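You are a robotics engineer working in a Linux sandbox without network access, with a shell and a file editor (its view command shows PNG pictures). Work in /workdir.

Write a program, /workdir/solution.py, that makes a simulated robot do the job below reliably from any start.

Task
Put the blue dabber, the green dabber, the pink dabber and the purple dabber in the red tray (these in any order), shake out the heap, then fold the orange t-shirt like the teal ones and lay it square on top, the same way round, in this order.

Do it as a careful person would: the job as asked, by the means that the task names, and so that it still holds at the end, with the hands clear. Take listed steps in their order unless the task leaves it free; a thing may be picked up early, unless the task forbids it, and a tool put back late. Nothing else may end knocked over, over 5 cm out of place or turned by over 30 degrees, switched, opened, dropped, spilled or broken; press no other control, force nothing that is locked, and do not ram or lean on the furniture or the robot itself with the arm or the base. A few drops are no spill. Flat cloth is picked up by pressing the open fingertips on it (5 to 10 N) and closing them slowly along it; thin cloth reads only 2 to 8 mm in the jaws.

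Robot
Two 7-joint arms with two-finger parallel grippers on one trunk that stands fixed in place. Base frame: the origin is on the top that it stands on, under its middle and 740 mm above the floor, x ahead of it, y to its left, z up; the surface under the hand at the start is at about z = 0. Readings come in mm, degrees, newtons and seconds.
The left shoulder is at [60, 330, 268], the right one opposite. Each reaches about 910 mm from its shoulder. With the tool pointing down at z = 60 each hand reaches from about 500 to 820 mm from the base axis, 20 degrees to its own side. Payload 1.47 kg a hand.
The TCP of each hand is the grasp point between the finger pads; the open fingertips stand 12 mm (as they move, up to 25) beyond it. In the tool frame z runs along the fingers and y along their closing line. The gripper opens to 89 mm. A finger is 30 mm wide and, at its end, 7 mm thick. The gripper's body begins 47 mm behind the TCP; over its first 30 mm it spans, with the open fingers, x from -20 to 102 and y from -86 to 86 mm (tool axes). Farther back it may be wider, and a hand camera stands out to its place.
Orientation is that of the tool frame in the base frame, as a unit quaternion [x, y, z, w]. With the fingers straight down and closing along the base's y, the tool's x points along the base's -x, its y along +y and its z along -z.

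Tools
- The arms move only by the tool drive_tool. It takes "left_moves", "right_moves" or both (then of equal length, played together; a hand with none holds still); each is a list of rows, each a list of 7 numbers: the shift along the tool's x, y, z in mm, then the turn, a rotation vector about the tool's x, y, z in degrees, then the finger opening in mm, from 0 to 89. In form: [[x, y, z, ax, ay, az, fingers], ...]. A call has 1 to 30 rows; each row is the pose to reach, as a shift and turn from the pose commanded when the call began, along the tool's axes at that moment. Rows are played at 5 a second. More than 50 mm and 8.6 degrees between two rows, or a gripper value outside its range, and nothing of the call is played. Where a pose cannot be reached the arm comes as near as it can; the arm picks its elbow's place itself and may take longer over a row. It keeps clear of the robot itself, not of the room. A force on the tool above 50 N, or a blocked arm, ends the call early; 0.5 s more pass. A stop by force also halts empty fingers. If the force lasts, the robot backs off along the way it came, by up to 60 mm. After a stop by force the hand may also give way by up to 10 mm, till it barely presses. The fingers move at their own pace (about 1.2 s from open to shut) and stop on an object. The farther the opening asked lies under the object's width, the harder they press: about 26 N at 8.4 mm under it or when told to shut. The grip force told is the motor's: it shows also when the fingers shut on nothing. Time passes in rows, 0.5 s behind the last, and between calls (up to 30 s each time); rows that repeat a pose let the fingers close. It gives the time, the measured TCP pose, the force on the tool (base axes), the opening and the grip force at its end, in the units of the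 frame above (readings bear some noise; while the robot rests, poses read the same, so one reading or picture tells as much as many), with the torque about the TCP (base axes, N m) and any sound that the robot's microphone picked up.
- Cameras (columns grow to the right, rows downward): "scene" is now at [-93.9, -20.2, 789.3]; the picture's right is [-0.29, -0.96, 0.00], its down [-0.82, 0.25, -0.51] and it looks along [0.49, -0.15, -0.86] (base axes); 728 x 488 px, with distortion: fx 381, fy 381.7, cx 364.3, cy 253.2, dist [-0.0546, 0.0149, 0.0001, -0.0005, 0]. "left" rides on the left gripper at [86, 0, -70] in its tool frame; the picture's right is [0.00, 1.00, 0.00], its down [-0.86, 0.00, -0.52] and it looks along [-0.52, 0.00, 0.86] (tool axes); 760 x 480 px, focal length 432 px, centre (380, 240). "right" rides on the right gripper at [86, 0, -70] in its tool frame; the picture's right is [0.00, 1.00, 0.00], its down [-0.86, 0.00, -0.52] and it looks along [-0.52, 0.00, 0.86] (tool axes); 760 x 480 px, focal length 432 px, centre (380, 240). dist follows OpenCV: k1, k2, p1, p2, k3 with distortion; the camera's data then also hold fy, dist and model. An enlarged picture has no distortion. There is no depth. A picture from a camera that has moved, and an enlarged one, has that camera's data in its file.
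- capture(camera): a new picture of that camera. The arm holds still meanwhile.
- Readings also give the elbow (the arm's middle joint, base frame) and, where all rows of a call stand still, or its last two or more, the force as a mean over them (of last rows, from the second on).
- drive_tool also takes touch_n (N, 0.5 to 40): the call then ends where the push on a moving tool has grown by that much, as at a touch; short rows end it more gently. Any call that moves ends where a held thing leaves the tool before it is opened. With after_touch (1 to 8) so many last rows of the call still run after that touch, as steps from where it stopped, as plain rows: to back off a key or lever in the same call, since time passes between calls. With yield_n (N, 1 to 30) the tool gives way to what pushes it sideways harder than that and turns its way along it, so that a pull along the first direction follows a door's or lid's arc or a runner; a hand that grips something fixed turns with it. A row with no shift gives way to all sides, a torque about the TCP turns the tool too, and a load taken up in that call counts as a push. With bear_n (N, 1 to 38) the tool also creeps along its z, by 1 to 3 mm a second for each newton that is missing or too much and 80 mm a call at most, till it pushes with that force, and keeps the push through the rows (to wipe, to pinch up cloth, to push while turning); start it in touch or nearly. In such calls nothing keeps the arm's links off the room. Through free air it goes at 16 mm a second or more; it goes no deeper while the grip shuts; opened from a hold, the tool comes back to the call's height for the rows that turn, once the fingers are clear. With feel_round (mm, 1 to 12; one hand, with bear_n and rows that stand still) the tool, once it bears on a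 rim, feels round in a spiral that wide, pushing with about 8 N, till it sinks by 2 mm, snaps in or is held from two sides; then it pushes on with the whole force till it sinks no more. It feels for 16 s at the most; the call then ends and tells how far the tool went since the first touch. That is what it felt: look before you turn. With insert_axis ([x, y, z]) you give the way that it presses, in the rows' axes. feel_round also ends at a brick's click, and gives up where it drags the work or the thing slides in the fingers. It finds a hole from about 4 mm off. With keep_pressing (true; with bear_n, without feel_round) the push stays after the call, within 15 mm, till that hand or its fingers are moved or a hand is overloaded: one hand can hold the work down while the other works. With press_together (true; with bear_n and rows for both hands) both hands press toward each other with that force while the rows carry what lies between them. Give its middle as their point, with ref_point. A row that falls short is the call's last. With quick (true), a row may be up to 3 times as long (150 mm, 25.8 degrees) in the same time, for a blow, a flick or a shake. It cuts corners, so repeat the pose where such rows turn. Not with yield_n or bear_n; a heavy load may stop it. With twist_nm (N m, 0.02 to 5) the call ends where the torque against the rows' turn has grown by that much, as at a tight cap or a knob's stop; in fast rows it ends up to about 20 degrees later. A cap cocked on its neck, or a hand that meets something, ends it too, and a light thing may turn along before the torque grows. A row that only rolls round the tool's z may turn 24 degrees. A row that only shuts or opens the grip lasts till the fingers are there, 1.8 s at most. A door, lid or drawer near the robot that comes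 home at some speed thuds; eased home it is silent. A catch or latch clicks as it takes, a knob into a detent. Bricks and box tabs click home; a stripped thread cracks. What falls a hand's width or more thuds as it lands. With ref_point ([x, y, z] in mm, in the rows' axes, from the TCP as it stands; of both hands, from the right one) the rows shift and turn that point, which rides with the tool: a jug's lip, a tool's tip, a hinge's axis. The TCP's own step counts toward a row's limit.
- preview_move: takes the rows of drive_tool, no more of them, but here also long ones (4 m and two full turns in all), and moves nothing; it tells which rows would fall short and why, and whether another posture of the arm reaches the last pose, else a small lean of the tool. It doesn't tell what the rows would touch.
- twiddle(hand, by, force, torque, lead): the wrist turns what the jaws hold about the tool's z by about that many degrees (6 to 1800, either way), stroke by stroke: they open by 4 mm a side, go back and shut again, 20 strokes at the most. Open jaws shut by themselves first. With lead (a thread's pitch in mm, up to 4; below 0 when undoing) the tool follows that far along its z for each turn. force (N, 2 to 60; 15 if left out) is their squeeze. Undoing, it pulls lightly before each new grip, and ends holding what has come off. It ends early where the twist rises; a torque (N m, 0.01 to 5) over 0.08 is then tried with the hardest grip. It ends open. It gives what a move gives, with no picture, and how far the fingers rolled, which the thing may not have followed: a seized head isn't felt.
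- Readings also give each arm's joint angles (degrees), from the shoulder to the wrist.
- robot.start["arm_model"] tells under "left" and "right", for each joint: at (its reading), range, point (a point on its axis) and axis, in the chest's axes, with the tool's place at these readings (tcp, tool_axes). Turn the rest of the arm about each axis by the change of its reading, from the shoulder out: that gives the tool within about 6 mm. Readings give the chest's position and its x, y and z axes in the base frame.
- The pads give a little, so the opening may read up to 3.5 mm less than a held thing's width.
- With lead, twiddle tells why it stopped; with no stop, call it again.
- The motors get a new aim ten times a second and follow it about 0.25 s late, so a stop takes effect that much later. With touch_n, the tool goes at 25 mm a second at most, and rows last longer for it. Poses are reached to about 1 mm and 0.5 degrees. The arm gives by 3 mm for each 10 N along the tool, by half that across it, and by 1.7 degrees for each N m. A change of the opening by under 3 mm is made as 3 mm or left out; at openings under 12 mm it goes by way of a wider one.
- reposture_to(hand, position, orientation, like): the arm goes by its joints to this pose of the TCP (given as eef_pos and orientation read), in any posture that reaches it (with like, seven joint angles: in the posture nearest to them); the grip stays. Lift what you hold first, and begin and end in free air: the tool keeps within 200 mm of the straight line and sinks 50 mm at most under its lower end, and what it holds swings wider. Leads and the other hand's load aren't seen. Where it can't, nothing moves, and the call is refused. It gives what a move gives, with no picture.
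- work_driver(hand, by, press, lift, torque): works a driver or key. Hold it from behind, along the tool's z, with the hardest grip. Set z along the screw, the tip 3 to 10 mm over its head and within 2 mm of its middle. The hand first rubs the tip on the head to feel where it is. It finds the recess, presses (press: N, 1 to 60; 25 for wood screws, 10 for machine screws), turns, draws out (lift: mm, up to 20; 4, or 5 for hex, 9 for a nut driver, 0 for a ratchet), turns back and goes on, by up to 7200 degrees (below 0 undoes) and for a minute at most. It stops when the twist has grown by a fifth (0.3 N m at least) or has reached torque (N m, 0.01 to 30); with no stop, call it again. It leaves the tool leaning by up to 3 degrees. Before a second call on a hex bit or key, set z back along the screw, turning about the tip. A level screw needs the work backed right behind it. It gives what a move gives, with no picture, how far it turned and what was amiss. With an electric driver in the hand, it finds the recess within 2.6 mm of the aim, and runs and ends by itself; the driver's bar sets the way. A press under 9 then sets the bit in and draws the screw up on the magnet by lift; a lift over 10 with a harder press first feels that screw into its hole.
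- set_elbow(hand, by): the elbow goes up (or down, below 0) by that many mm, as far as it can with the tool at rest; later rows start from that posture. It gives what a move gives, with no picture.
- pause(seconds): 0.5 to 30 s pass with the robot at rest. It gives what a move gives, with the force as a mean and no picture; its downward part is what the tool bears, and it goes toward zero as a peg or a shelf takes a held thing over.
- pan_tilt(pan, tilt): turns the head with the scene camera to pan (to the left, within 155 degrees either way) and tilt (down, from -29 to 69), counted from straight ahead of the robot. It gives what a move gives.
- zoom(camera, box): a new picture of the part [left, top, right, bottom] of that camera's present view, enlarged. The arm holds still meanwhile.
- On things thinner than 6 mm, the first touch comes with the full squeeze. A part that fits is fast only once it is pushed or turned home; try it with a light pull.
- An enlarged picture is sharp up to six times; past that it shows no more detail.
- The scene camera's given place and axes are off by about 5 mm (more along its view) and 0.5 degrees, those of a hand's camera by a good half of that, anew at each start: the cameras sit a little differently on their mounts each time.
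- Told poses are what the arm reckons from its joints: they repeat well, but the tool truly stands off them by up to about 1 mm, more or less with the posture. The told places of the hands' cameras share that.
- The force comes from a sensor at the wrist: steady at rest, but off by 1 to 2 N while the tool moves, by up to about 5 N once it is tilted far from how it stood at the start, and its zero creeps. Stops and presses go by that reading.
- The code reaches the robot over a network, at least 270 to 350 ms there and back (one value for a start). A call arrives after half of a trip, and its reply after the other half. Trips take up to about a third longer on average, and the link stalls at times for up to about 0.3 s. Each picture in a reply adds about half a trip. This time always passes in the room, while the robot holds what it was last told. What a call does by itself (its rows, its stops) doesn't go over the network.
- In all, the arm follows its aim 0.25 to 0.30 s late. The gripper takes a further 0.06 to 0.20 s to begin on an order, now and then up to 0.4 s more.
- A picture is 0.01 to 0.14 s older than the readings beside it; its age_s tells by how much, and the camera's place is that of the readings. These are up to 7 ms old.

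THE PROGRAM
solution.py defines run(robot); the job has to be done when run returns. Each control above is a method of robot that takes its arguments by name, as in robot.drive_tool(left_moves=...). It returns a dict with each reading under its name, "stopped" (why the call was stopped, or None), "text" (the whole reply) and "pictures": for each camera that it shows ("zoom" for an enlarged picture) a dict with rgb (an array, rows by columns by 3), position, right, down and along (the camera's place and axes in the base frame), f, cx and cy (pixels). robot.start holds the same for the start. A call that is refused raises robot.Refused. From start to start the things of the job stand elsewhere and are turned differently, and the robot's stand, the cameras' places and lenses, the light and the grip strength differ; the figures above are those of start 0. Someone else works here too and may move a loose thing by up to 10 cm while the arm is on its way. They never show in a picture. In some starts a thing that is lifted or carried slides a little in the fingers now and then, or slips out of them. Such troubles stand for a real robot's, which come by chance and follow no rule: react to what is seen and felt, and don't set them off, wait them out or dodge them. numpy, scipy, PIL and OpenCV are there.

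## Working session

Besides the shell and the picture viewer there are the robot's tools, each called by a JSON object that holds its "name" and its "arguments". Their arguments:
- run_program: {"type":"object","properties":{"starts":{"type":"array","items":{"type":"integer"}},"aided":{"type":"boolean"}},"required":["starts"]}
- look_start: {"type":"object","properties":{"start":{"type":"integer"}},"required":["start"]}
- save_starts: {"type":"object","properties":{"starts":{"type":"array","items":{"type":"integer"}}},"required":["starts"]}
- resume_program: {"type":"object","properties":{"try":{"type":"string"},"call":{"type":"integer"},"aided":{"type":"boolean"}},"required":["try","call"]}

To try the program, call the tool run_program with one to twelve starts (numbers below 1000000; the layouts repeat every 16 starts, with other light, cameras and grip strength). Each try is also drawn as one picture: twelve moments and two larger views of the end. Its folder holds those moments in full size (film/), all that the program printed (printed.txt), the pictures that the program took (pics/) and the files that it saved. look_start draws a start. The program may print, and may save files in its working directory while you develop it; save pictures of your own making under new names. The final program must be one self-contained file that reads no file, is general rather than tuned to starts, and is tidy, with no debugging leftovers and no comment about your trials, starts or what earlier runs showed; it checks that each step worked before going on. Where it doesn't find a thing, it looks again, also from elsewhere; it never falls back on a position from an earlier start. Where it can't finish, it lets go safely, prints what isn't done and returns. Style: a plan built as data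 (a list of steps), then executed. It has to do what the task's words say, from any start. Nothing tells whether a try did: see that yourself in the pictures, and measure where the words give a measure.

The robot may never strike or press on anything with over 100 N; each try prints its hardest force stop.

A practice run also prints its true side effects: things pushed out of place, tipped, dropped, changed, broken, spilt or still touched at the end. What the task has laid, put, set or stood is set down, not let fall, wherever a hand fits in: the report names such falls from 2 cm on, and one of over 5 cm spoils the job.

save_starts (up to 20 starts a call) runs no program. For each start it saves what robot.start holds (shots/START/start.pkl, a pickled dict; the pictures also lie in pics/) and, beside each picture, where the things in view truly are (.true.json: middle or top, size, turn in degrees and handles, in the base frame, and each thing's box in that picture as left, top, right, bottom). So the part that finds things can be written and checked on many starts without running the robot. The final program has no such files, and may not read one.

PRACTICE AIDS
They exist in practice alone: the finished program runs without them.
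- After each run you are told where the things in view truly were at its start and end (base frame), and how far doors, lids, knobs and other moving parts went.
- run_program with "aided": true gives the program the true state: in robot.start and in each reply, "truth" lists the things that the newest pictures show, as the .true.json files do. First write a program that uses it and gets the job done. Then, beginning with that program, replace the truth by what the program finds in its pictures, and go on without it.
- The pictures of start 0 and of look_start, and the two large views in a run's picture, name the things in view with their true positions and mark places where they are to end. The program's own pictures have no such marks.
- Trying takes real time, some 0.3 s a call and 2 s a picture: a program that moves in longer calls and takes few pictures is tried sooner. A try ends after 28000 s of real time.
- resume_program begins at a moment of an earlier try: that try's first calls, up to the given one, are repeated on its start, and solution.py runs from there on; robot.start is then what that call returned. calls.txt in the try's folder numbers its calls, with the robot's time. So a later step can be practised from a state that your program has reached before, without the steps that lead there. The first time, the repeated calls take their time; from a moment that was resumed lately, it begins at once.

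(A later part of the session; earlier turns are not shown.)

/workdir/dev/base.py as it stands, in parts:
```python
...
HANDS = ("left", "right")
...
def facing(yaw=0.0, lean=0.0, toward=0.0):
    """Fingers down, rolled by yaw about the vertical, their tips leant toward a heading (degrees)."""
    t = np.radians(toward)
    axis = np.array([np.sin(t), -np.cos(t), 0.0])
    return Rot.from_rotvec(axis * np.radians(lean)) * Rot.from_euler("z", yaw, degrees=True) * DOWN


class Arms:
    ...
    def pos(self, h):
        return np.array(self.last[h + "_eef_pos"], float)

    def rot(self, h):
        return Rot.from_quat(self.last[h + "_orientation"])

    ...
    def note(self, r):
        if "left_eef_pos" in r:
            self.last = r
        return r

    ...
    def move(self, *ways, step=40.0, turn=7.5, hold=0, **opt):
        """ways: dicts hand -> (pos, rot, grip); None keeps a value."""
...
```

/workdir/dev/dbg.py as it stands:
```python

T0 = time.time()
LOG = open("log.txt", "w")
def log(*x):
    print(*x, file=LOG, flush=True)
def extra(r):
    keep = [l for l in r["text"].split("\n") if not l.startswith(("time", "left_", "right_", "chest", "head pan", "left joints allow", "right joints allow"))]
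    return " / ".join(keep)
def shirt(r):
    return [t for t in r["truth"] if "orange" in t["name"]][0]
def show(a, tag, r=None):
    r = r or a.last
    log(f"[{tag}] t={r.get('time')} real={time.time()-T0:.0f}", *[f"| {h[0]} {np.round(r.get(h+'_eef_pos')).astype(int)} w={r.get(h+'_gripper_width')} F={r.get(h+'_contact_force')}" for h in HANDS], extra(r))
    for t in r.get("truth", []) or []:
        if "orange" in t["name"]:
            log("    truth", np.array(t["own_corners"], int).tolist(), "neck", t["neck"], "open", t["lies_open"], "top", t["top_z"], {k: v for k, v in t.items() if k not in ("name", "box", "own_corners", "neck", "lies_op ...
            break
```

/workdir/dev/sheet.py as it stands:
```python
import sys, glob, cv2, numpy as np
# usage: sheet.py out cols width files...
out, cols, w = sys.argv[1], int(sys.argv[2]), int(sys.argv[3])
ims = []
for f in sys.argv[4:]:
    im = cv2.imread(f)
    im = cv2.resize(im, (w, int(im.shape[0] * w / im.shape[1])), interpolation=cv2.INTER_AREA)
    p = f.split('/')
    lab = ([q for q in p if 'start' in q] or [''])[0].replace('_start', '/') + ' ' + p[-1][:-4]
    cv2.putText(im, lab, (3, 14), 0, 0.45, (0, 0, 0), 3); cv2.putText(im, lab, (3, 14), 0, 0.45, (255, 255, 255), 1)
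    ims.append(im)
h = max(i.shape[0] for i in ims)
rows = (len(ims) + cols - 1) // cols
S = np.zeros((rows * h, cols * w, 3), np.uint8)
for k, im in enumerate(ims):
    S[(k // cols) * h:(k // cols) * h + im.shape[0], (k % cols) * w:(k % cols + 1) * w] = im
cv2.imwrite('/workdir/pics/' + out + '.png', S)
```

{"name": "run_program", "arguments": {"starts": [1], "aided": true}}

```text
start 1: the program ran to its end; ended at 36 s after 79 calls; force stops 0; side effects: none; picture: runs/005_start1/film.png
truly, at the start (base frame, mm): dabber middle [399.0, -312.0, 31.0], turned 99.0 degrees; red tray top [269.0, -328.0, 4.0], turned 93.0 degrees; dabber middle [412.0, -391.0, 31.0], turned 99.0 degrees; dabber middle [470.0, -301.0, 31.0], turned 99.0 degrees; dabber middle [483.0, -380.0, 31.0], turned 99.0 degrees; orange t-shirt middle [295.0, -3.0, 33.0], its own corners (two of the hem, then the upper outer ends) [[369.0, -5.0, 2.0], [305.0, -10.0, 2.0], [254.0, 94.0, 1.0], [352.0, -81.0, 1.0]], the middle of its top edge [206.0, 14.0, 2.0], 20% lying open; white palette middle [441.0, -346.0, 5.0], turned -81.0 degrees; red tray middle [269.0, -328.0, 15.0], turned 93.0 degrees; grey shirt tray middle [95.0, -562.0, 43.0], turned 88.0 degrees
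truly, at the end (base frame, mm): dabber middle [399.0, -312.0, 31.0], turned 99.0 degrees; red tray top [269.0, -328.0, 4.0], turned 93.0 degrees; dabber middle [412.0, -391.0, 31.0], turned 99.0 degrees; dabber middle [470.0, -301.0, 31.0], turned 99.0 degrees; dabber middle [483.0, -380.0, 31.0], turned 99.0 degrees; orange t-shirt middle [295.0, -3.0, 33.0], its own corners (two of the hem, then the upper outer ends) [[369.0, -5.0, 2.0], [305.0, -10.0, 2.0], [254.0, 94.0, 1.0], [352.0, -81.0, 1.0]], the middle of its top edge [206.0, 14.0, 2.0], 20% lying open; folded teal t-shirt middle [332.0, 339.0, 31.0], turned 80.0 degrees; folded teal t-shirt middle [322.0, 342.0, 10.0], turned 78.0 degrees; white palette middle [441.0, -346.0, 5.0], turned -81.0 degrees; red tray middle [269.0, -328.0, 15.0], turned 93.0 degrees; grey shirt tray middle [95.0, -562.0, 43.0], turned 88.0 degrees
```

```bash
cd /workdir/runs/005*; sed -n '23,75p' log.txt | cut -c1-330; grep -E '^(high|near|dict)' log.txt | cut -c1-300
```

```text
left_orientation: [1.0, -0.001, 0.0, 0.001]
left_contact_force: [0.3, 0.0, 0.2]
left_moment: [0.0, 0.04, 0.0]
left_gripper_width: 88.8
left_grasp_force: 0.1
left_joint angles: [-11.4, -29.4, -0.8, 127.6, -0.2, 81.8, -12.1]
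left_elbow: [-36.0, 311.0, 549.0]
right_eef_pos: [379.7, -399.8, 329.6]
right_orientation: [1.0, -0.001, 0.002, 0.001]
right_contact_force: [-0.6, 0.0, 0.0]
right_moment: [0.0, -0.09, 0.01]
right_gripper_width: 88.8
right_grasp_force: 0.0
right_joint angles: [-12.5, -29.8, 0.2, 128.0, 0.0, 81.5, -12.3]
right_elbow: [-38.0, -308.0, 548.2]
chest position: [0.1, 0.1, 268.0]
chest axes: [[1.0, 0.0, 0.0], [0.0, 1.0, 0.0], [0.0, 0.0, 1.0]]
head pan, tilt: [0.1, 60.1]
left 180 -150 every row is in reach
left 180 -50 every row is in reach
left 180 50 every row is in reach
left 180 100 every row is in reach
left 180 150 every row is in reach
left 180 200 left hand would fall short: row 12, 13, 14, 15 (row 12: joint 4 at its end (1 is at the shoulder); short by 20.0 mm and 0.0 degrees; no clear posture reaches the last pose from here; it does with the tool turned by [15.0, 0.0, 0.0] degrees about the base axes)
left 180 260 left hand would fall short: row 9, 10, 11, 12, 13, 14, 15 (row 9: the arm would meet the robot's body; short by 10.0 mm and 0.0 degrees; no clear posture reaches the last pose from here)
left 180 330 left hand would fall short: row 9, 10, 11, 12, 13, 14, 15 (row 9: joint 4 at its end (1 is at the shoulder); short by 20.0 mm and 0.0 degrees; no clear posture reaches the last pose from here)
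left 90 -150 every row is in reach
left 90 -50 every row is in reach
left 90 50 every row is in reach
left 90 100 every row is in reach
left 90 150 every row is in reach
left 90 200 left hand would fall short: row 12, 13, 14, 15 (row 12: joint 4 at its end (1 is at the shoulder); short by 20.0 mm and 0.0 degrees; another posture of the arm reaches the last pose)
left 90 260 left hand would fall short: row 9, 10, 11, 12, 13, 14, 15 (row 9: the arm would meet the robot's body; short by 10.0 mm and 0.0 degrees; no clear posture reaches the last pose from here)
left 90 330 left hand would fall short: row 9, 10, 11, 12, 13, 14, 15 (row 9: joint 4 at its end (1 is at the shoulder); short by 20.0 mm and 0.0 degrees; no clear posture reaches the last pose from here)
left 270 -150 every row is in reach
left 270 -50 every row is in reach
left 270 50 every row is in reach
left 270 100 every row is in reach
left 270 150 left hand would fall short: row 13, 14, 15 (row 13: joint 4, 7 at its end (1 is at the shoulder); short by 7.0 mm and 0.0 degrees; another posture of the arm reaches the last pose)
left 270 200 left hand would fall short: row 11, 12, 13, 14, 15 (row 11: the arm would meet the robot's body; short by 13.0 mm and 0.0 degrees; no clear posture reaches the last pose from here; it does with the tool turned by [21.0, 21.0, 0.0] degrees about the base axes)
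left 270 260 left hand would fall short: row 9, 10, 11, 12, 13, 14, 15 (row 9: the arm would meet the robot's body; short by 19.0 mm and 0.0 degrees; no clear posture reaches the last pose from here)
left 270 330 left hand would fall short: row 9, 10, 11, 12, 13, 14, 15 (row 9: joint 4 at its end (1 is at the shoulder); short by 20.0 mm and 0.0 degrees; no clear posture reaches the last pose from here)
right 180 -150 every row is in reach
right 180 -50 every row is in reach
right 180 50 every row is in reach
right 180 100 every row is in reach
right 180 150 every row is in reach
right 180 200 right hand would fall short: row 12, 13, 14, 15 (row 12: joint 4 at its end (1 is at the shoulder); short by 20.0 mm and 0.0 degrees; no clear posture reaches the last pose from here; it does with the tool turned by [-15.0, 0.0, 0.0] degrees about the base axes)
right 180 260 right hand would fall short: row 9, 10, 11, 12, 13, 14, 15 (row 9: the arm would meet the robot's body; short by 8.0 mm and 0.0 degrees; no clear posture reaches the last pose from here)
right 180 330 right hand would fall short: row 9, 10, 11, 12, 13, 14, 15 (row 9: joint 4 at its end (1 is at the shoulder); short by 20.0 mm and 0.0 degrees; no clear posture reaches the last pose from here)
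right 90 -150 every row is in reach
right 90 -50 every row is in reach
right 90 50 every row is in reach
dict_keys(['stopped', 'text', 'right hand would fall short', 'truth', 'pictures'])
high 200 500 every row is in reach
high 350 500 every row is in reach
high 500 500 every row is in reach
high 600 500 left hand would fall short: row 2 (row 2: the arm is stretched; short by 46.0 mm and 0.0 degrees; no clear posture reaches the last pose from here; it does with the tool turned by [0.0, -30.0, 0.0] degrees about the base axes) / right hand would fall short: row 2 (row 2: the arm is stre
high 200 600 every row is in reach
high 350 600 every row is in reach
high 500 600 left hand would fall short: row 2 (row 2: the arm is stretched; short by 59.0 mm and 0.0 degrees; no clear posture reaches the last pose from here; it does with the tool turned by [0.0, -30.0, 0.0] degrees about the base axes) / right hand would fall short: row 2 (row 2: the arm is stre
high 600 600 left hand would fall short: row 2 (row 2: the arm is stretched; short by 120.0 mm and 0.0 degrees; no clear posture reaches the last pose from here) / right hand would fall short: row 2 (row 2: the arm is stretched; short by 120.0 mm and 0.0 degrees; no clear posture reaches the last po
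high 200 650 every row is in reach
high 350 650 left hand would fall short: row 2 (row 2: the arm is stretched; short by 42.0 mm and 0.0 degrees; no clear posture reaches the last pose from here; it does with the tool turned by [0.0, -30.0, 0.0] degrees about the base axes) / right hand would fall short: row 2 (row 2: the arm is stre
high 500 650 left hand would fall short: row 2 (row 2: the arm is stretched; short by 101.0 mm and 0.0 degrees; no clear posture reaches the last pose from here) / right hand would fall short: row 2 (row 2: the arm is stretched; short by 103.0 mm and 0.0 degrees; no clear posture reaches the last po
high 600 650 left hand would fall short: row 2 (row 2: the arm is stretched; short by 158.0 mm and 0.0 degrees; no clear posture reaches the last pose from here) / right hand would fall short: row 2 (row 2: the arm is stretched; short by 158.0 mm and 0.0 degrees; no clear posture reaches the last po
high 200 700 left hand would fall short: row 2 (row 2: the arm is stretched; short by 66.0 mm and 0.0 degrees; no clear posture reaches the last pose from here) / right hand would fall short: row 2 (row 2: the arm is stretched; short by 68.0 mm and 0.0 degrees; no clear posture reaches the last pose
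high 350 700 left hand would fall short: row 2 (row 2: the arm is stretched; short by 93.0 mm and 0.0 degrees; no clear posture reaches the last pose from here) / right hand would fall short: row 2 (row 2: the arm is stretched; short by 95.0 mm and 0.0 degrees; no clear posture reaches the last pose
high 500 700 left hand would fall short: row 2 (row 2: the arm is stretched; short by 146.0 mm and 0.0 degrees; no clear posture reaches the last pose from here) / right hand would fall short: row 2 (row 2: the arm is stretched; short by 147.0 mm and 0.0 degrees; no clear posture reaches the last po
high 600 700 left hand would fall short: row 2 (row 2: the arm is stretched; short by 197.0 mm and 0.0 degrees; no clear posture reaches the last pose from here) / right hand would fall short: row 2 (row 2: the arm is stretched; short by 199.0 mm and 0.0 degrees; no clear posture reaches the last po
high 200 750 left hand would fall short: row 2 (row 2: the arm is stretched; short by 126.0 mm and 0.0 degrees; no clear posture reaches the last pose from here) / right hand would fall short: row 2 (row 2: the arm is stretched; short by 128.0 mm and 0.0 degrees; no clear posture reaches the last po
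high 350 750 left hand would fall short: row 2 (row 2: the arm is stretched; short by 144.0 mm and 0.0 degrees; no clear posture reaches the last pose from here) / right hand would fall short: row 2 (row 2: the arm is stretched; short by 146.0 mm and 0.0 degrees; no clear posture reaches the last po
high 500 750 left hand would fall short: row 2 (row 2: the arm is stretched; short by 191.0 mm and 0.0 degrees; no clear posture reaches the last pose from here) / right hand would fall short: row 2 (row 2: the arm is stretched; short by 193.0 mm and 0.0 degrees; no clear posture reaches the last po
high 600 750 left hand would fall short: row 2 (row 2: the arm is stretched; short by 239.0 mm and 0.0 degrees; no clear posture reaches the last pose from here) / right hand would fall short: row 2 (row 2: the arm is stretched; short by 240.0 mm and 0.0 degrees; no clear posture reaches the last po
near 180 180 left hand would fall short: row 17, 18, 19 (row 17: the arm would meet the other arm; short by 7.0 mm and 0.0 degrees; another posture of the arm reaches the last pose) / right hand would fall short: row 18, 19 (row 18: the arm would meet the other arm; short by 10.0 mm and 0.0 degrees;
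near 90 270 every row is in reach
near 270 90 every row is in reach
near 135 225 every row is in reach
near 225 135 every row is in reach
```

```bash
cd /workdir/runs; ls 005_start1/pics/*.png;  python3 ../dev/sheet.py s 3 520 $(ls 005_start1/pics/*.png | tail -3)
```

```text
005_start1/pics/000_left.png
005_start1/pics/000_right.png
005_start1/pics/000_scene.png
005_start1/pics/005_scene.png
005_start1/pics/006_left.png
005_start1/pics/007_right.png
```

View /workdir/pics/s.png

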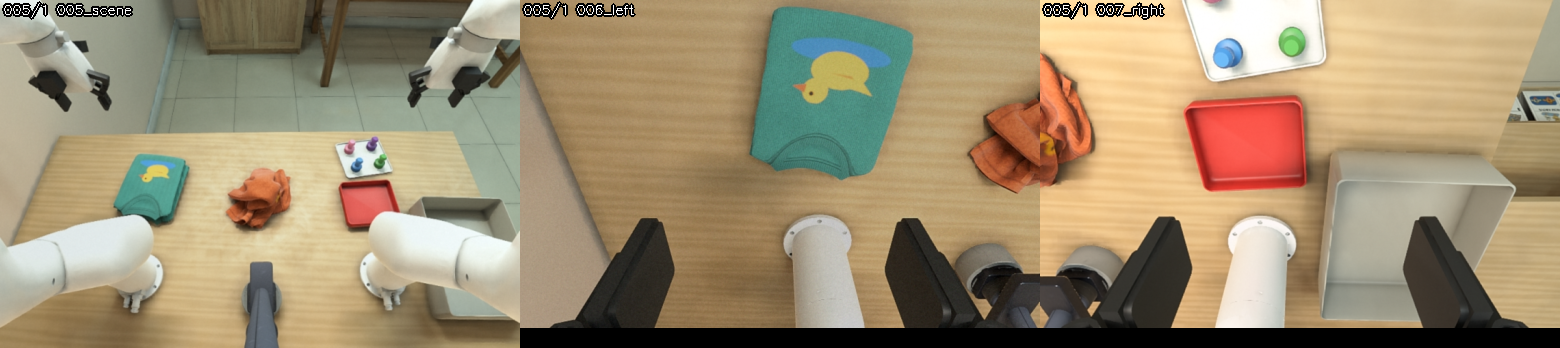

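```bash
cd /workdir/dev && cat > cloth0.py <<'EOF'

SHOULDER = {"left": np.array([60.0, 330.0]), "right": np.array([60.0, -330.0])}
SIDE = {"left": 1, "right": -1}
def unit(deg): return np.array([np.cos(np.radians(deg)), np.sin(np.radians(deg))])
def heading(v): return float(np.degrees(np.arctan2(v[1], v[0])))
def wrap(d): return (d + 180.0) % 360.0 - 180.0
def roll(h, xy, yaw): return yaw - 180 - heading(np.array(xy[:2]) - SHOULDER[h])
def best_yaw(h, keys):
    """keys: list of (xy, yaw) continuous; returns offset (multiple of 180)"""
    return min((-360, -180, 0, 180, 360), key=lambda o: max(abs(roll(h, p, y + o)) for p, y in keys))
def yaw_of(a, h):
    x = a.rot(h).apply([0, 1, 0])
    y = heading(x) - 90
    return y - roll(h, a.pos(h), y) + wrap(roll(h, a.pos(h), y))
def goto(a, goal, **kw):
    """goal: hand -> (xyz, yaw, grip); turns the way the wrist allows"""
    ways = []
    for k in (1, 2, 3):
        ways.append({h: (a.pos(h) + (np.array(p) - a.pos(h)) * k / 3, facing(yaw_of(a, h) + (y - yaw_of(a, h)) * k / 3), g) for h, (p, y, g) in goal.items()})
    return ways
def home(a):
    a.note(a.robot.pan_tilt(pan=0, tilt=62))
    for h, s in SIDE.items():
        a.note(a.robot.reposture_to(hand=h, position=[380, s * 380, 300], orientation=list(facing(180).as_quat()), like=[0, 0, 0, 100, 0, 80, 0]))
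def park(a):
    up = {h: (a.pos(h) * [1, 1, 0] + [0, 0, max(170, a.pos(h)[2])],) for h in HANDS}
    a.move(up, {h: ([400, s * 360, 280], facing(180)) for h, s in SIDE.items()}, step=80, turn=18, quick=True)
def zoom(a):
    p = a.robot.start["pictures"].get("scene") or a.robot.capture(camera="scene")["pictures"]["scene"]
    f, cx, cy = p["f"], p["cx"], p["cy"]
    return a.robot.zoom(camera="scene", box=[int(cx - .5 * f), int(cy - .34 * f), int(cx + .5 * f), int(cy + .33 * f)])
def pinch(a, g, yaw, w0=45, z=34):
    a.move(*goto(a, {h: ([*g[h], 170], yaw[h], w0) for h in g}), step=80, turn=18, quick=True)
    a.move({h: ([*g[h], z + 10],) for h in g}, {h: ([*g[h], z],) for h in g}); show(a, "down")
    a.move(*[{h: (None, None, w) for h in g} for w in [w0] * 4 + list(np.arange(w0 - 7, 8, -7)) + [0]], bear_n=7); show(a, "shut")
def pair(c, th, span, z, off):
    return {h: ([*(np.array(c) + s * span / 2 * unit(th + 90)), z], facing(th + off[h])) for h, s in SIDE.items()}
def grab_pair(a, g, ends, **kw):
    th = heading(g["left"] - g["right"]) - 90
    th = wrap(th)
    off = {h: 180 + best_yaw(h, [(g[h], th + 180)] + [(np.array(c) + s * sp / 2 * unit(t + 90), t + 180) for c, t, sp in ends]) for h, s in SIDE.items()}
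    pinch(a, g, {h: th + off[h] for h in HANDS}, **kw)
    return (g["left"] + g["right"]) / 2, th, np.linalg.norm(g["left"] - g["right"]), off
def arc(p, q, n=6):
    return [tuple(np.array(u, float) + (np.array(v, float) - np.array(u, float)) * k / n for u, v in zip(p, q)) for k in range(1, n + 1)]
def span_now(a): return np.linalg.norm((a.pos("left") - a.pos("right"))[:2])
EOF
cat > p4.py <<'EOF'

def run(robot):
    import os
    n = int(os.getcwd().split("start")[-1])
    a = Arms(robot)
    s = shirt(robot.start)
    typeA = s["neck"][0] > s["centre"][0]
    home(a)
    zoom(a)
    c = np.array(s["centre"][:2])
    tips = sorted([np.array(p[:2]) for p in s["own_corners"][2:]], key=lambda p: -p[1])
    g = {h: p + 14 * (c - p) / np.linalg.norm(c - p) for h, p in zip(HANDS, tips)}
    mid = np.array([330.0, 0])
    th1 = (85 if n % 4 == 0 else -85) if typeA else 0
    c, th, sp, off = grab_pair(a, g, [(mid, th1, 380)])
    a.move(pair(c, th, sp, 200, off), *[pair(*k, off) for k in arc((c, th, sp, 200), (mid, 0, 330, 470))]); show(a, "up")
    a.move(pair(mid, 0, 520, 470, off), touch_n=3); show(a, "stretch")
    sp = span_now(a) - 20
    a.move(*[pair(mid, 0, sp, z, off) for z in (560, 470, 560, 470)], step=100, hold=1, quick=True); show(a, "shake")
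    f = unit(th1)
    a.move(*[pair(*k, off) for k in arc((mid, 0, sp, 470), (mid + 150 * f, th1, sp, 370))]); show(a, "turned")
    a.move(pair(mid + 150 * f, th1, sp, 310, off), pair(mid - 140 * f, th1, sp, 45, off)); show(a, "lay")
    a.move({h: (None, None, 45) for h in HANDS})
    park(a); show(a, "parked")
    s = shirt(zoom(a))
    h0, h1 = [np.array(p[:2]) for p in s["own_corners"][:2]]
    u = (h1 - h0) / np.linalg.norm(h1 - h0)
    v = np.array([-u[1], u[0]]); v *= np.sign(v @ (np.array(s["centre"][:2]) - h0))
    g = {"right": h0 + 20 * u + 14 * v, "left": h1 - 20 * u + 14 * v}
    c, th, sp, off = grab_pair(a, g, [(mid, 0, 260), ([120, 0], 0, 260)])
    a.move(pair(c + 40 * v, th, sp, 150, off), pair(mid, th, sp, 500, off), *[pair(*k, off) for k in arc((mid, th, sp, 500), (mid, 0, sp, 500))]); show(a, "up")
    a.move(pair(mid, 0, 400, 500, off), touch_n=2); show(a, "stretch")
    sp = span_now(a) - 12
    robot.capture(camera="scene")
    a.move(*[pair(mid + [x, 0], 0, sp, z, off) for x, z in ((0, 590), (0, 500), (0, 590), (0, 500))], step=100, hold=1, quick=True); show(a, "shake")
    robot.capture(camera="scene")
    a.move(pair([530, -30], 0, sp, 490, off), pair([530, -30], 0, sp, 400, off), pair([110, -30], 0, sp, 36, off)); show(a, "lay")
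    a.move({h: (None, None, 45) for h in HANDS})
    park(a); show(a, "parked")
    zoom(a)
    a.move({"right": ([400, -30, 330], facing(180, 15, 0))})
    robot.capture(camera="right")
EOF
cat base.py dbg.py cloth0.py p4.py > ../solution.py
```

```text
(no output)
```

{"name": "run_program", "arguments": {"starts": [0,1,3,11], "aided": true}}

```text
start 0: the program ran to its end; ended at 82 s after 29 calls; force stops 0; side effects: none; picture: runs/006_start0/film.png
truly, at the start (base frame, mm): dabber middle [461.0, -480.0, 31.0], turned -93.0 degrees; red tray top [264.0, -322.0, 4.0], turned 93.0 degrees; dabber middle [465.0, -400.0, 31.0], turned -93.0 degrees; dabber middle [389.0, -476.0, 31.0], turned -93.0 degrees; dabber middle [393.0, -396.0, 31.0], turned -93.0 degrees; orange t-shirt middle [305.0, -37.0, 33.0], its own corners (two of the hem, then the upper outer ends) [[231.0, -35.0, 2.0], [295.0, -30.0, 2.0], [346.0, -134.0, 1.0], [248.0, 41.0, 1.0]], the middle of its top edge [394.0, -54.0, 2.0], 20% lying open; white palette middle [427.0, -438.0, 5.0], turned 87.0 degrees; red tray middle [264.0, -322.0, 15.0], turned 93.0 degrees; folded teal t-shirt middle [365.0, 315.0, 31.0], turned 118.0 degrees; grey shirt tray middle [98.0, -604.0, 43.0], turned 88.0 degrees
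truly, at the end (base frame, mm): dabber middle [461.0, -480.0, 31.0], turned -93.0 degrees; red tray top [264.0, -322.0, 4.0], turned 93.0 degrees; dabber middle [465.0, -400.0, 31.0], turned -93.0 degrees; dabber middle [389.0, -476.0, 31.0], turned -93.0 degrees; dabber middle [393.0, -396.0, 31.0], turned -93.0 degrees; orange t-shirt middle [318.0, -39.0, 5.0], its own corners (two of the hem, then the upper outer ends) [[92.0, -162.0, 2.0], [96.0, 103.0, 2.0], [393.0, 127.0, 7.0], [406.0, -218.0, 1.0]], the middle of its top edge [515.0, -37.0, 2.0], 91% lying open; folded teal t-shirt middle [365.0, 315.0, 31.0], turned 118.0 degrees; folded teal t-shirt middle [359.0, 311.0, 10.0], turned 116.0 degrees

start 1: the program ran to its end; ended at 72 s after 29 calls; force stops 0; side effects: none; picture: runs/006_start1/film.png
truly, at the start (base frame, mm): dabber middle [399.0, -312.0, 31.0], turned 99.0 degrees; red tray top [269.0, -328.0, 4.0], turned 93.0 degrees; dabber middle [412.0, -391.0, 31.0], turned 99.0 degrees; dabber middle [470.0, -301.0, 31.0], turned 99.0 degrees; dabber middle [483.0, -380.0, 31.0], turned 99.0 degrees; orange t-shirt middle [295.0, -3.0, 33.0], its own corners (two of the hem, then the upper outer ends) [[369.0, -5.0, 2.0], [305.0, -10.0, 2.0], [254.0, 94.0, 1.0], [352.0, -81.0, 1.0]], the middle of its top edge [206.0, 14.0, 2.0], 20% lying open; white palette middle [441.0, -346.0, 5.0], turned -81.0 degrees; red tray middle [269.0, -328.0, 15.0], turned 93.0 degrees; grey shirt tray middle [95.0, -562.0, 43.0], turned 88.0 degrees
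truly, at the end (base frame, mm): dabber middle [399.0, -312.0, 31.0], turned 99.0 degrees; red tray top [269.0, -328.0, 4.0], turned 93.0 degrees; dabber middle [412.0, -391.0, 31.0], turned 99.0 degrees; dabber middle [470.0, -301.0, 31.0], turned 99.0 degrees; dabber middle [483.0, -380.0, 31.0], turned 99.0 degrees; orange t-shirt middle [535.0, -13.0, -55.0], its own corners (two of the hem, then the upper outer ends) [[540.0, -153.0, -249.0], [545.0, 125.0, -248.0], [542.0, 149.0, 1.0], [503.0, -217.0, 1.0]], the middle of its top edge [482.0, 17.0, 2.0], 31% lying open; folded teal t-shirt middle [332.0, 339.0, 31.0], turned 80.0 degrees; folded teal t-shirt middle [322.0, 342.0, 10.0], turned 78.0 degrees

start 3: the program crashed; ended at 51 s after 20 calls; force stops 0; side effects: smock is still touched; picture: runs/006_start3/film.png
truly, at the start (base frame, mm): dabber middle [572.0, -489.0, 31.0], turned -117.0 degrees; red tray top [303.0, -338.0, 4.0], turned 107.0 degrees; dabber middle [608.0, -417.0, 31.0], turned -117.0 degrees; dabber middle [508.0, -457.0, 31.0], turned -117.0 degrees; dabber middle [544.0, -385.0, 31.0], turned -117.0 degrees; orange t-shirt middle [405.0, -37.0, 33.0], its own corners (two of the hem, then the upper outer ends) [[331.0, -35.0, 2.0], [395.0, -30.0, 2.0], [446.0, -134.0, 1.0], [348.0, 41.0, 1.0]], the middle of its top edge [494.0, -54.0, 2.0], 20% lying open; red tray middle [303.0, -338.0, 15.0], turned 107.0 degrees; white palette middle [558.0, -437.0, 5.0], turned 63.0 degrees; grey shirt tray middle [220.0, -600.0, 43.0], turned 88.0 degrees
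truly, at the end (base frame, mm): dabber middle [572.0, -489.0, 31.0], turned -117.0 degrees; red tray top [303.0, -338.0, 4.0], turned 107.0 degrees; dabber middle [608.0, -417.0, 31.0], turned -117.0 degrees; dabber middle [508.0, -457.0, 31.0], turned -117.0 degrees; dabber middle [544.0, -385.0, 31.0], turned -117.0 degrees; orange t-shirt middle [440.0, -101.0, 99.0], its own corners (two of the hem, then the upper outer ends) [[540.0, -21.0, 152.0], [340.0, -97.0, 2.0], [300.0, -233.0, 12.0], [557.0, -50.0, 151.0]], the middle of its top edge [468.0, -104.0, 2.0], 26% lying open; red tray middle [303.0, -338.0, 15.0], turned 107.0 degrees; white palette middle [558.0, -437.0, 5.0], turned 63.0 degrees; folded teal t-shirt middle [475.0, 351.0, 31.0], turned 69.0 degrees; folded teal t-shirt middle [466.0, 348.0, 10.0], turned 66.0 degrees
Traceback (most recent call last):
  File "solution.py", line 171, in run
    a.move(pair(c + 40 * v, th, sp, 150, off), pair(mid, th, sp, 500, off), *[pair(*k, off) for k in arc((mid, th, sp, 500), (mid, 0, sp, 500))]); show(a, "up")
    ~~~~~~^^^^^^^^^^^^^^^^^^^^^^^^^^^^^^^^^^^^^^^^^^^^^^^^^^^^^^^^^^^^^^^^^^^^^^^^^^^^^^^^^^^^^^^^^^^^^^^^^^^^^^^^^^^^^^^^^^^^^^^^^^^^^^^^^^^^^^^
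  File "solution.py", line 77, in move
    return self.play(paths, **opt)
           ~~~~~~~~~^^^^^^^^^^^^^^
  File "solution.py", line 51, in play
    r = self.note(self.robot.drive_tool(**args, **opt))
                  ~~~~~~~~~~~~~~~~~~~~~^^^^^^^^^^^^^^^
Refused: row 1 steps farther than a row can; nothing moved

start 11: the program ran to its end; ended at 72 s after 29 calls; force stops 0; side effects: none; picture: runs/006_start11/film.png
truly, at the start (base frame, mm): dabber middle [501.0, -314.0, 31.0], turned 85.0 degrees; red tray top [321.0, -301.0, 4.0], turned 94.0 degrees; dabber middle [493.0, -394.0, 31.0], turned 85.0 degrees; dabber middle [572.0, -321.0, 31.0], turned 85.0 degrees; dabber middle [565.0, -400.0, 31.0], turned 85.0 degrees; orange t-shirt middle [395.0, -3.0, 33.0], its own corners (two of the hem, then the upper outer ends) [[469.0, -5.0, 2.0], [405.0, -10.0, 2.0], [354.0, 94.0, 1.0], [452.0, -81.0, 1.0]], the middle of its top edge [306.0, 14.0, 2.0], 20% lying open; grey shirt tray middle [222.0, -553.0, 43.0], turned 90.0 degrees; white palette middle [533.0, -357.0, 5.0], turned -95.0 degrees; red tray middle [321.0, -301.0, 15.0], turned 94.0 degrees
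truly, at the end (base frame, mm): dabber middle [501.0, -314.0, 31.0], turned 85.0 degrees; red tray top [321.0, -301.0, 4.0], turned 94.0 degrees; dabber middle [493.0, -394.0, 31.0], turned 85.0 degrees; dabber middle [572.0, -321.0, 31.0], turned 85.0 degrees; dabber middle [565.0, -400.0, 31.0], turned 85.0 degrees; orange t-shirt middle [524.0, -33.0, 17.0], its own corners (two of the hem, then the upper outer ends) [[623.0, -178.0, 1.0], [632.0, 62.0, 2.0], [527.0, 93.0, 10.0], [518.0, -198.0, 1.0]], the middle of its top edge [505.0, -10.0, 1.0], 37% lying open; folded teal t-shirt middle [490.0, 364.0, 31.0], turned 84.0 degrees; folded teal t-shirt middle [480.0, 367.0, 10.0], turned 81.0 degrees; red tray middle [321.0, -301.0, 15.0], turned 94.0 degrees
```

```bash
cd /workdir/runs/; cut -c1-250 006_start0/log.txt; for s in 1 3 11; do grep -E 'short|meet' 006_start$s/log.txt | cut -c1-400;  tail -n 2 006_start$s/log.txt | cut -c1-250; done; python3 ../dev/sheet.py s 3 520 $(for s in 0 1 3 11; do ls 006_start$s/pics/*zoom.png | tail -2; ls 006_start$s/pics/*right.png | tail -1; done)
```

```text
[down] t=14.7 real=13 | l [256  30  35] w=45.2 F=[0.5, 0.1, 1.6] | r [ 341 -122   34] w=45.2 F=[-0.3, -0.2, 0.2] 
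    truth [[231, -36, 2], [296, -32, 1], [346, -134, 1], [248, 41, 1]] neck [394.0, -54.0, 2.0] open 0.2 top 85.0 {}
[shut] t=20.0 real=48 | l [256  28  29] w=5.5 F=[0.4, -1.2, 6.5] | r [ 342 -120   28] w=3.5 F=[-0.1, 1.1, 5.6] 
    truth [[231, -36, 2], [297, -38, 1], [341, -120, 8], [255, 31, 0]] neck [398.0, -51.0, 2.0] open 0.19 top 81.0 {}
[up] t=24.4 real=75 | l [333 164 467] w=4.7 F=[0.0, -0.4, -0.8] | r [ 329 -165  467] w=3.5 F=[-0.4, -0.1, -0.4] 
    truth [[313, 192, 200], [326, -87, 153], [328, -165, 447], [336, 170, 427]] neck [362.0, 33.0, 334.0] open 0.21 top 464.0 {}
[stretch] t=26.6 real=85 | l [332 185 467] w=4.7 F=[-0.1, -2.5, -0.5] | r [ 329 -186  467] w=3.5 F=[-0.3, 2.2, -0.4] stopped in row 1 (right hand): the force on the tool changed by as much as was asked; the commanded pose now lies on the row's line, 
    truth [[302, 190, 199], [329, -89, 165], [328, -186, 447], [334, 191, 427]] neck [348.0, 26.0, 354.0] open 0.2 top 465.0 {}
[shake] t=28.5 real=95 | l [331 176 471] w=4.7 F=[-0.2, -0.9, -0.5] | r [ 330 -176  470] w=3.5 F=[-0.1, 0.5, -0.1] 
    truth [[300, 194, 197], [326, -91, 157], [329, -176, 450], [334, 182, 430]] neck [346.0, 30.0, 345.0] open 0.19 top 468.0 {}
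[turned] t=32.4 real=113 | l [171 173 378] w=4.7 F=[0.4, 0.0, -0.6] | r [510  90 378] w=3.5 F=[-0.9, 0.0, -0.4] right hand out of reach, approached as far as the arm can: row 11 (row 11: the arm is stretched; short by 10.0 mm and 2.0 degrees)
    truth [[145, 143, 102], [430, 112, 63], [509, 89, 359], [165, 180, 337]] neck [318.0, 166.0, 253.0] open 0.2 top 376.0 {}
[lay] t=35.9 real=132 | l [ 145 -126   46] w=4.7 F=[0.8, 0.3, -0.1] | r [ 494 -154   45] w=3.5 F=[-1.0, 0.1, -0.1] 
    truth [[130, 89, 2], [421, 121, 10], [494, -155, 26], [140, -118, 7]] neck [304.0, -35.0, 6.0] open 0.56 top 44.0 {}
[parked] t=40.5 real=148 | l [399 361 280] w=44.9 F=[-0.4, -0.2, -0.3] | r [ 400 -361  280] w=45.2 F=[0.2, -0.2, -0.2] 
    truth [[130, 89, 2], [421, 121, 10], [507, -154, 11], [138, -118, 6]] neck [304.0, -37.0, 6.0] open 0.59 top 44.0 {}
[down] t=45.6 real=154 | l [403 106  34] w=44.9 F=[0.0, 0.1, 0.0] | r [153  77  34] w=45.2 F=[-0.4, -0.1, 0.3] 
    truth [[131, 92, 1], [422, 122, 9], [507, -154, 11], [138, -118, 6]] neck [304.0, -37.0, 6.0] open 0.59 top 44.0 {}
[shut] t=54.4 real=193 | l [403 105  27] w=4.3 F=[-3.5, 0.1, 7.1] | r [156  80  27] w=4.3 F=[2.2, -0.7, 7.4] 
    truth [[152, 97, 1], [408, 122, 1], [507, -154, 11], [138, -113, 6]] neck [306.0, -37.0, 6.0] open 0.57 top 44.0 {}
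[up] t=60.3 real=218 | l [328 126 497] w=4.3 F=[0.0, -2.7, -0.3] | r [ 331 -126  497] w=3.9 F=[-0.4, 2.4, -0.1] 
    truth [[313, -127, 471], [317, 131, 461], [303, 169, 169], [368, -193, 166]] neck [358.0, -6.0, 93.0] open 0.18 top 493.0 {}
[stretch] t=61.7 real=224 | l [328 129 497] w=4.3 F=[-0.3, -4.0, -0.4] | r [ 331 -128  496] w=3.9 F=[-0.2, 3.6, -0.3] stopped in row 1 (right hand): the force on the tool changed by as much as was asked; the commanded pose now lies on the row's line,
    truth [[314, -130, 470], [316, 133, 461], [322, 170, 166], [362, -195, 165]] neck [354.0, -3.0, 94.0] open 0.18 top 492.0 {}
[shake] t=64.8 real=235 | l [331 123 500] w=4.3 F=[-0.3, -1.8, -0.4] | r [ 330 -123  500] w=3.9 F=[0.0, 1.6, -0.2] 
    truth [[312, -124, 474], [319, 129, 465], [318, 159, 168], [347, -183, 166]] neck [359.0, -4.0, 96.0] open 0.17 top 497.0 {}
[lay] t=72.5 real=262 | l [110  93  36] w=4.3 F=[0.2, -1.9, 0.1] | r [ 110 -152   37] w=3.9 F=[0.0, 1.2, -0.1] 
    truth [[94, -154, 11], [98, 98, 1], [393, 127, 7], [406, -218, 1]] neck [515.0, -37.0, 2.0] open 0.9 top 33.0 {}
[parked] t=78.4 real=270 | l [398 361 280] w=44.5 F=[-0.3, -0.5, 0.1] | r [ 401 -360  278] w=44.5 F=[-0.3, 0.0, 0.1] 
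    truth [[92, -162, 2], [96, 103, 2], [393, 127, 7], [406, -218, 1]] neck [515.0, -37.0, 2.0] open 0.91 top 32.0 {}
[lay] t=62.6 real=222 | l [524  87 490] w=4.0 F=[1.6, -1.5, -1.2] | r [ 531 -146  488] w=4.0 F=[-0.6, 1.5, 0.5] left hand out of reach, approached as far as the arm can: row 6 (row 6: the arm is stretched; short by 7.0 mm and 0.0 degrees)
[parked] t=67.8 real=238 | l [398 361 282] w=44.8 F=[0.3, 0.0, 0.0] | r [ 399 -360  281] w=45.2 F=[-0.3, -0.2, 0.3] 
    truth [[540, -153, -249], [545, 125, -248], [542, 149, 1], [503, -217, 1]] neck [482.0, 17.0, 2.0] open 0.31 top 44.0 {}
[shut] t=48.1 real=172 | l [ 338 -112   34] w=4.8 F=[1.0, -0.4, 6.7] | r [541 -10  32] w=6.8 F=[-1.6, -0.6, 6.5] hardest press of base, trunk or arm so far: 51 N / stops so far: 2
    truth [[537, 5, 3], [317, -105, 1], [224, -190, 9], [554, -25, 3]] neck [418.0, -83.0, 1.0] open 0.32 top 50.0 {}
[lay] t=61.3 real=212 | l [523  86 492] w=4.1 F=[-0.3, -1.1, -0.2] | r [ 530 -145  490] w=4.9 F=[0.3, 1.2, -0.6] left hand out of reach, approached as far as the arm can: row 6 (row 6: the arm is stretched; short by 7.0 mm and 0.0 degrees)
[parked] t=66.8 real=225 | l [400 359 280] w=45.5 F=[0.0, -0.1, -0.2] | r [ 401 -360  281] w=44.7 F=[0.7, -0.1, 0.1] 
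    truth [[623, -178, 1], [632, 62, 2], [527, 93, 10], [518, -198, 1]] neck [505.0, -10.0, 1.0] open 0.37 top 69.0 {}
```

View /workdir/pics/s.png

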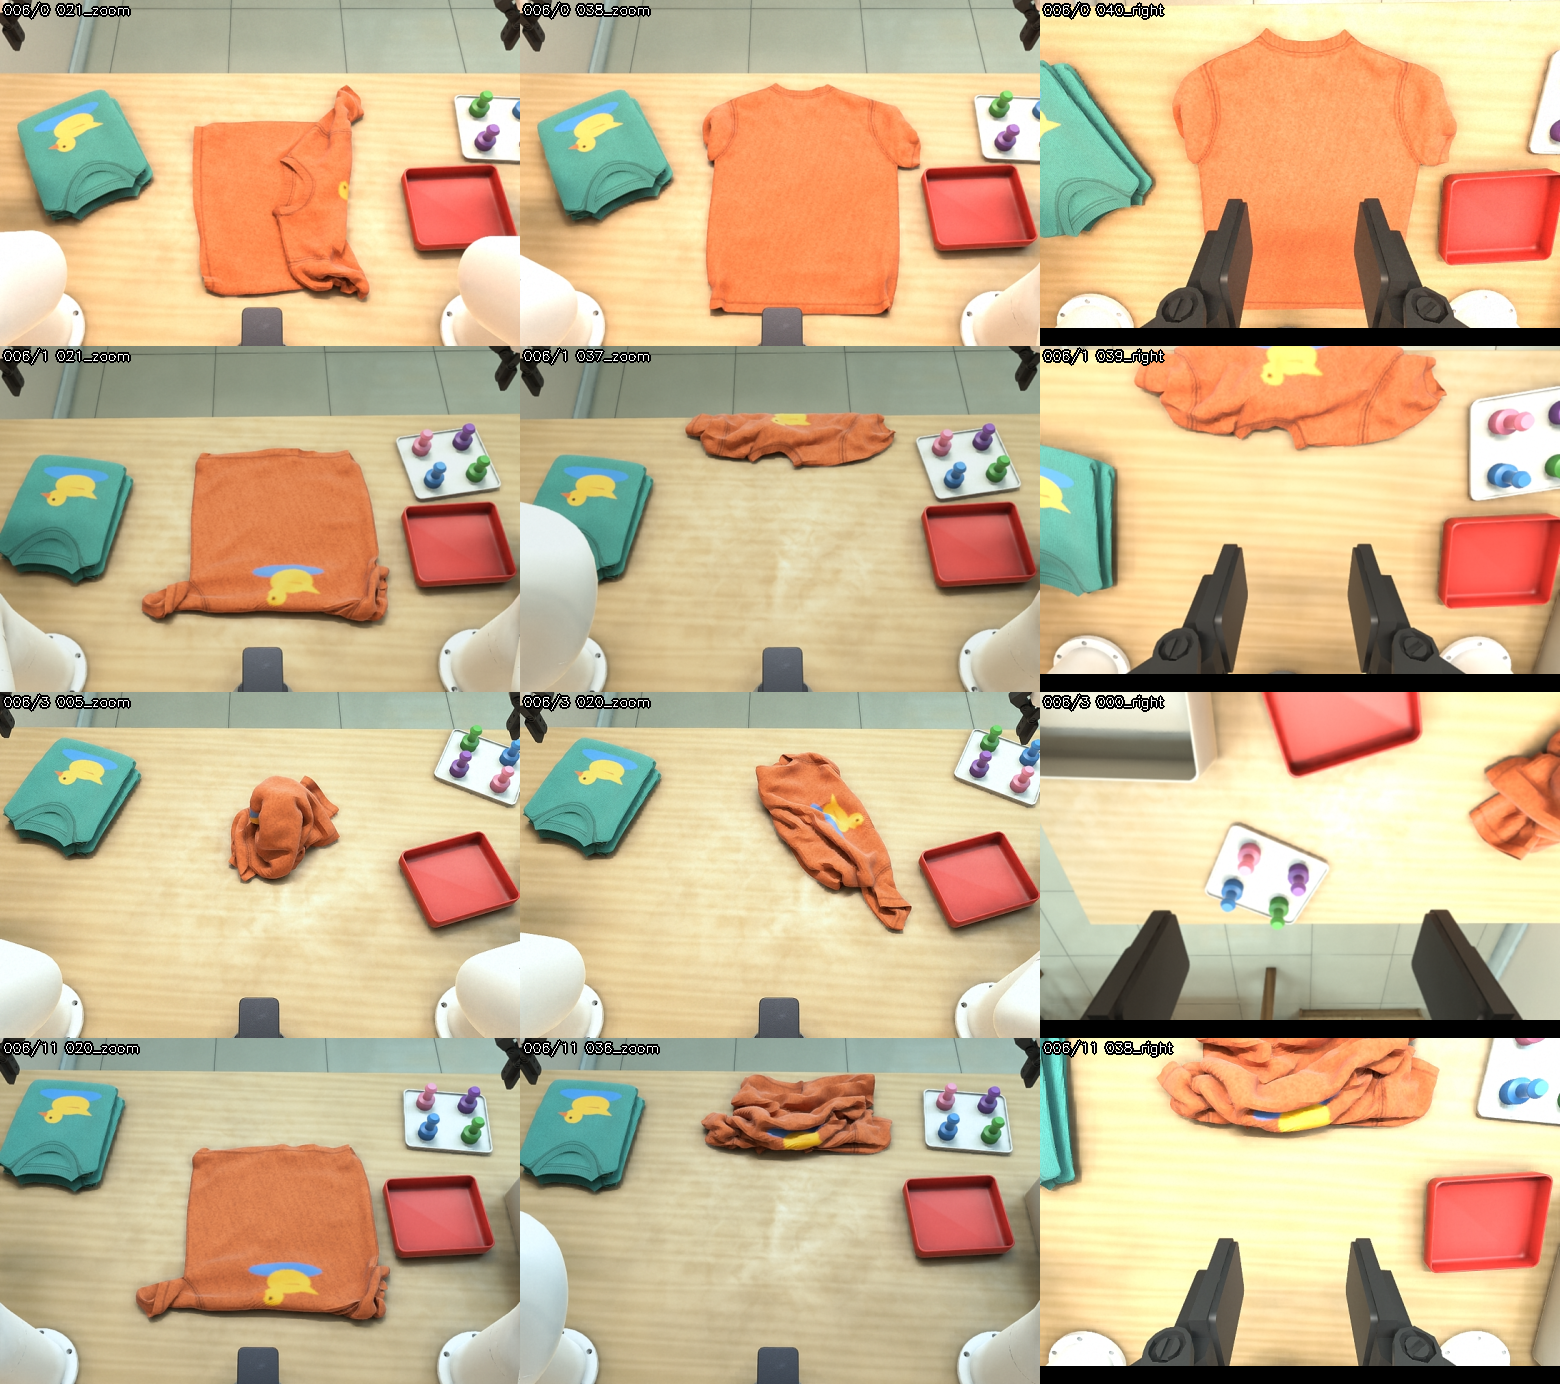

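```bash
cd /workdir/runs/; grep -v truth 006_start3/log.txt | cut -c1-420 | tail -n 6; cat 006_start0/calls.txt | tr '\n' ';'
cat > ../dev/vis0.py <<'EOF'
import json, cv2, numpy as np
def load(f):
    f = f.replace('.png', '')
    p = json.load(open(f + '.json')); p['rgb'] = cv2.imread(f + '.png')[..., ::-1].copy()
    for k in ('position', 'right', 'down', 'along'): p[k] = np.array(p[k], float)
    return p
def project(p, X):
    d = np.asarray(X, float) - p['position']
    z = d @ p['along']; x = d @ p['right'] / z; y = d @ p['down'] / z
    if p.get('dist') is not None:
        k1, k2, p1, p2, k3 = p['dist']; r2 = x * x + y * y; s = 1 + k1 * r2 + k2 * r2 ** 2 + k3 * r2 ** 3
        x, y = x * s + 2 * p1 * x * y + p2 * (r2 + 2 * x * x), y * s + p1 * (r2 + 2 * y * y) + 2 * p2 * x * y
    return np.stack([p['cx'] + p['f'] * x, p['cy'] + p.get('fy', p['f']) * y], -1)
def top(p, z=0, x0=620, x1=40, y0=330, y1=-330, s=1.5, grid=True):
    X, Y = np.meshgrid(np.arange(x0, x1, -1 / s), np.arange(y0, y1, -1 / s), indexing='ij')
    uv = project(p, np.stack([X, Y, X * 0 + z], -1)).astype(np.float32) - 0.5
    im = cv2.remap(p['rgb'], uv[..., 0], uv[..., 1], cv2.INTER_CUBIC)
    if grid:
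        for x in range(0, 800, 50):
            for y in range(-700, 700, 50):
                c = (int((y0 - y) * s), int((x0 - x) * s))
                cv2.circle(im, c, 1, (0, 0, 255), -1)
                if x % 100 == 0 and y % 100 == 0: cv2.putText(im, f'{x},{y}', c, 0, 0.33, (0, 0, 160), 1)
    return im
def save(n, im): cv2.imwrite(f'/workdir/pics/{n}.png', im[..., ::-1] if im.ndim == 3 else im)
EOF
cd ../dev; python3 -c "
from vis0 import *
save('s',top(load('../runs/006_start0/pics/038_zoom.png'),4,y0=260,y1=-300,x0=580,s=1.7))"
```

```text
[shake] t=27.1 real=93 | l [331 178 470] w=4.8 F=[-0.1, -1.0, 0.1] | r [ 330 -178  470] w=3.6 F=[0.6, 1.3, -0.5] 
[turned] t=29.5 real=106 | l [463  41 416] w=4.8 F=[-0.6, -1.2, -1.7] | r [ 213 -202  416] w=3.6 F=[1.0, 1.1, -0.7] the right upper arm leant on something, up to 26 N / stops so far: 1 / stopped in row 8 (right hand): the arm was blocked (upper arm on something outside); the commanded pose is now the measured one
[lay] t=31.5 real=117 | l [483 -18 381] w=4.8 F=[-0.9, -2.3, -1.8] | r [ 197 -190  380] w=3.6 F=[0.4, 0.7, -0.5] the right upper arm leant on something, up to 64 N / hardest press of base, trunk or arm so far: 51 N / stops so far: 2 / stopped in row 4 (right hand): the arm was blocked (upper arm on something outside); the commanded pose is now the measured one
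[parked] t=36.3 real=130 | l [400 359 279] w=44.9 F=[-0.3, 0.1, -0.1] | r [ 399 -360  281] w=44.4 F=[0.1, 0.7, -0.5] hardest press of base, trunk or arm so far: 51 N / stops so far: 2
[down] t=43.2 real=138 | l [ 337 -112   34] w=44.9 F=[-0.2, 0.4, 1.9] | r [541 -11  35] w=44.4 F=[0.2, 0.5, 1.0] hardest press of base, trunk or arm so far: 51 N / stops so far: 2
[shut] t=48.1 real=172 | l [ 338 -112   34] w=4.8 F=[1.0, -0.4, 6.7] | r [541 -10  32] w=6.8 F=[-1.6, -0.6, 6.5] hardest press of base, trunk or arm so far: 51 N / stops so far: 2
1 1.4 s pan_tilt;2 5.0 s reposture_to;3 8.9 s reposture_to;4 9.2 s zoom;5 12.8 s drive_tool;6 14.7 s drive_tool;7 20.0 s drive_tool;8 24.4 s drive_tool;9 26.6 s drive_tool;10 28.5 s drive_tool;11 32.4 s drive_tool;12 35.9 s drive_tool;13 37.7 s drive_tool;14 40.5 s drive_tool;15 40.8 s zoom;16 43.7 s drive_tool;17 45.6 s drive_tool;18 54.4 s drive_tool;19 60.3 s drive_tool;20 61.7 s drive_tool;21 62.0 s capture;22 64.8 s drive_tool;23 65.1 s capture;24 72.5 s drive_tool;25 74.3 s drive_tool;26 78.4 s drive_tool;27 78.8 s zoom;28 81.6 s drive_tool;29 82.0 s capture;
```

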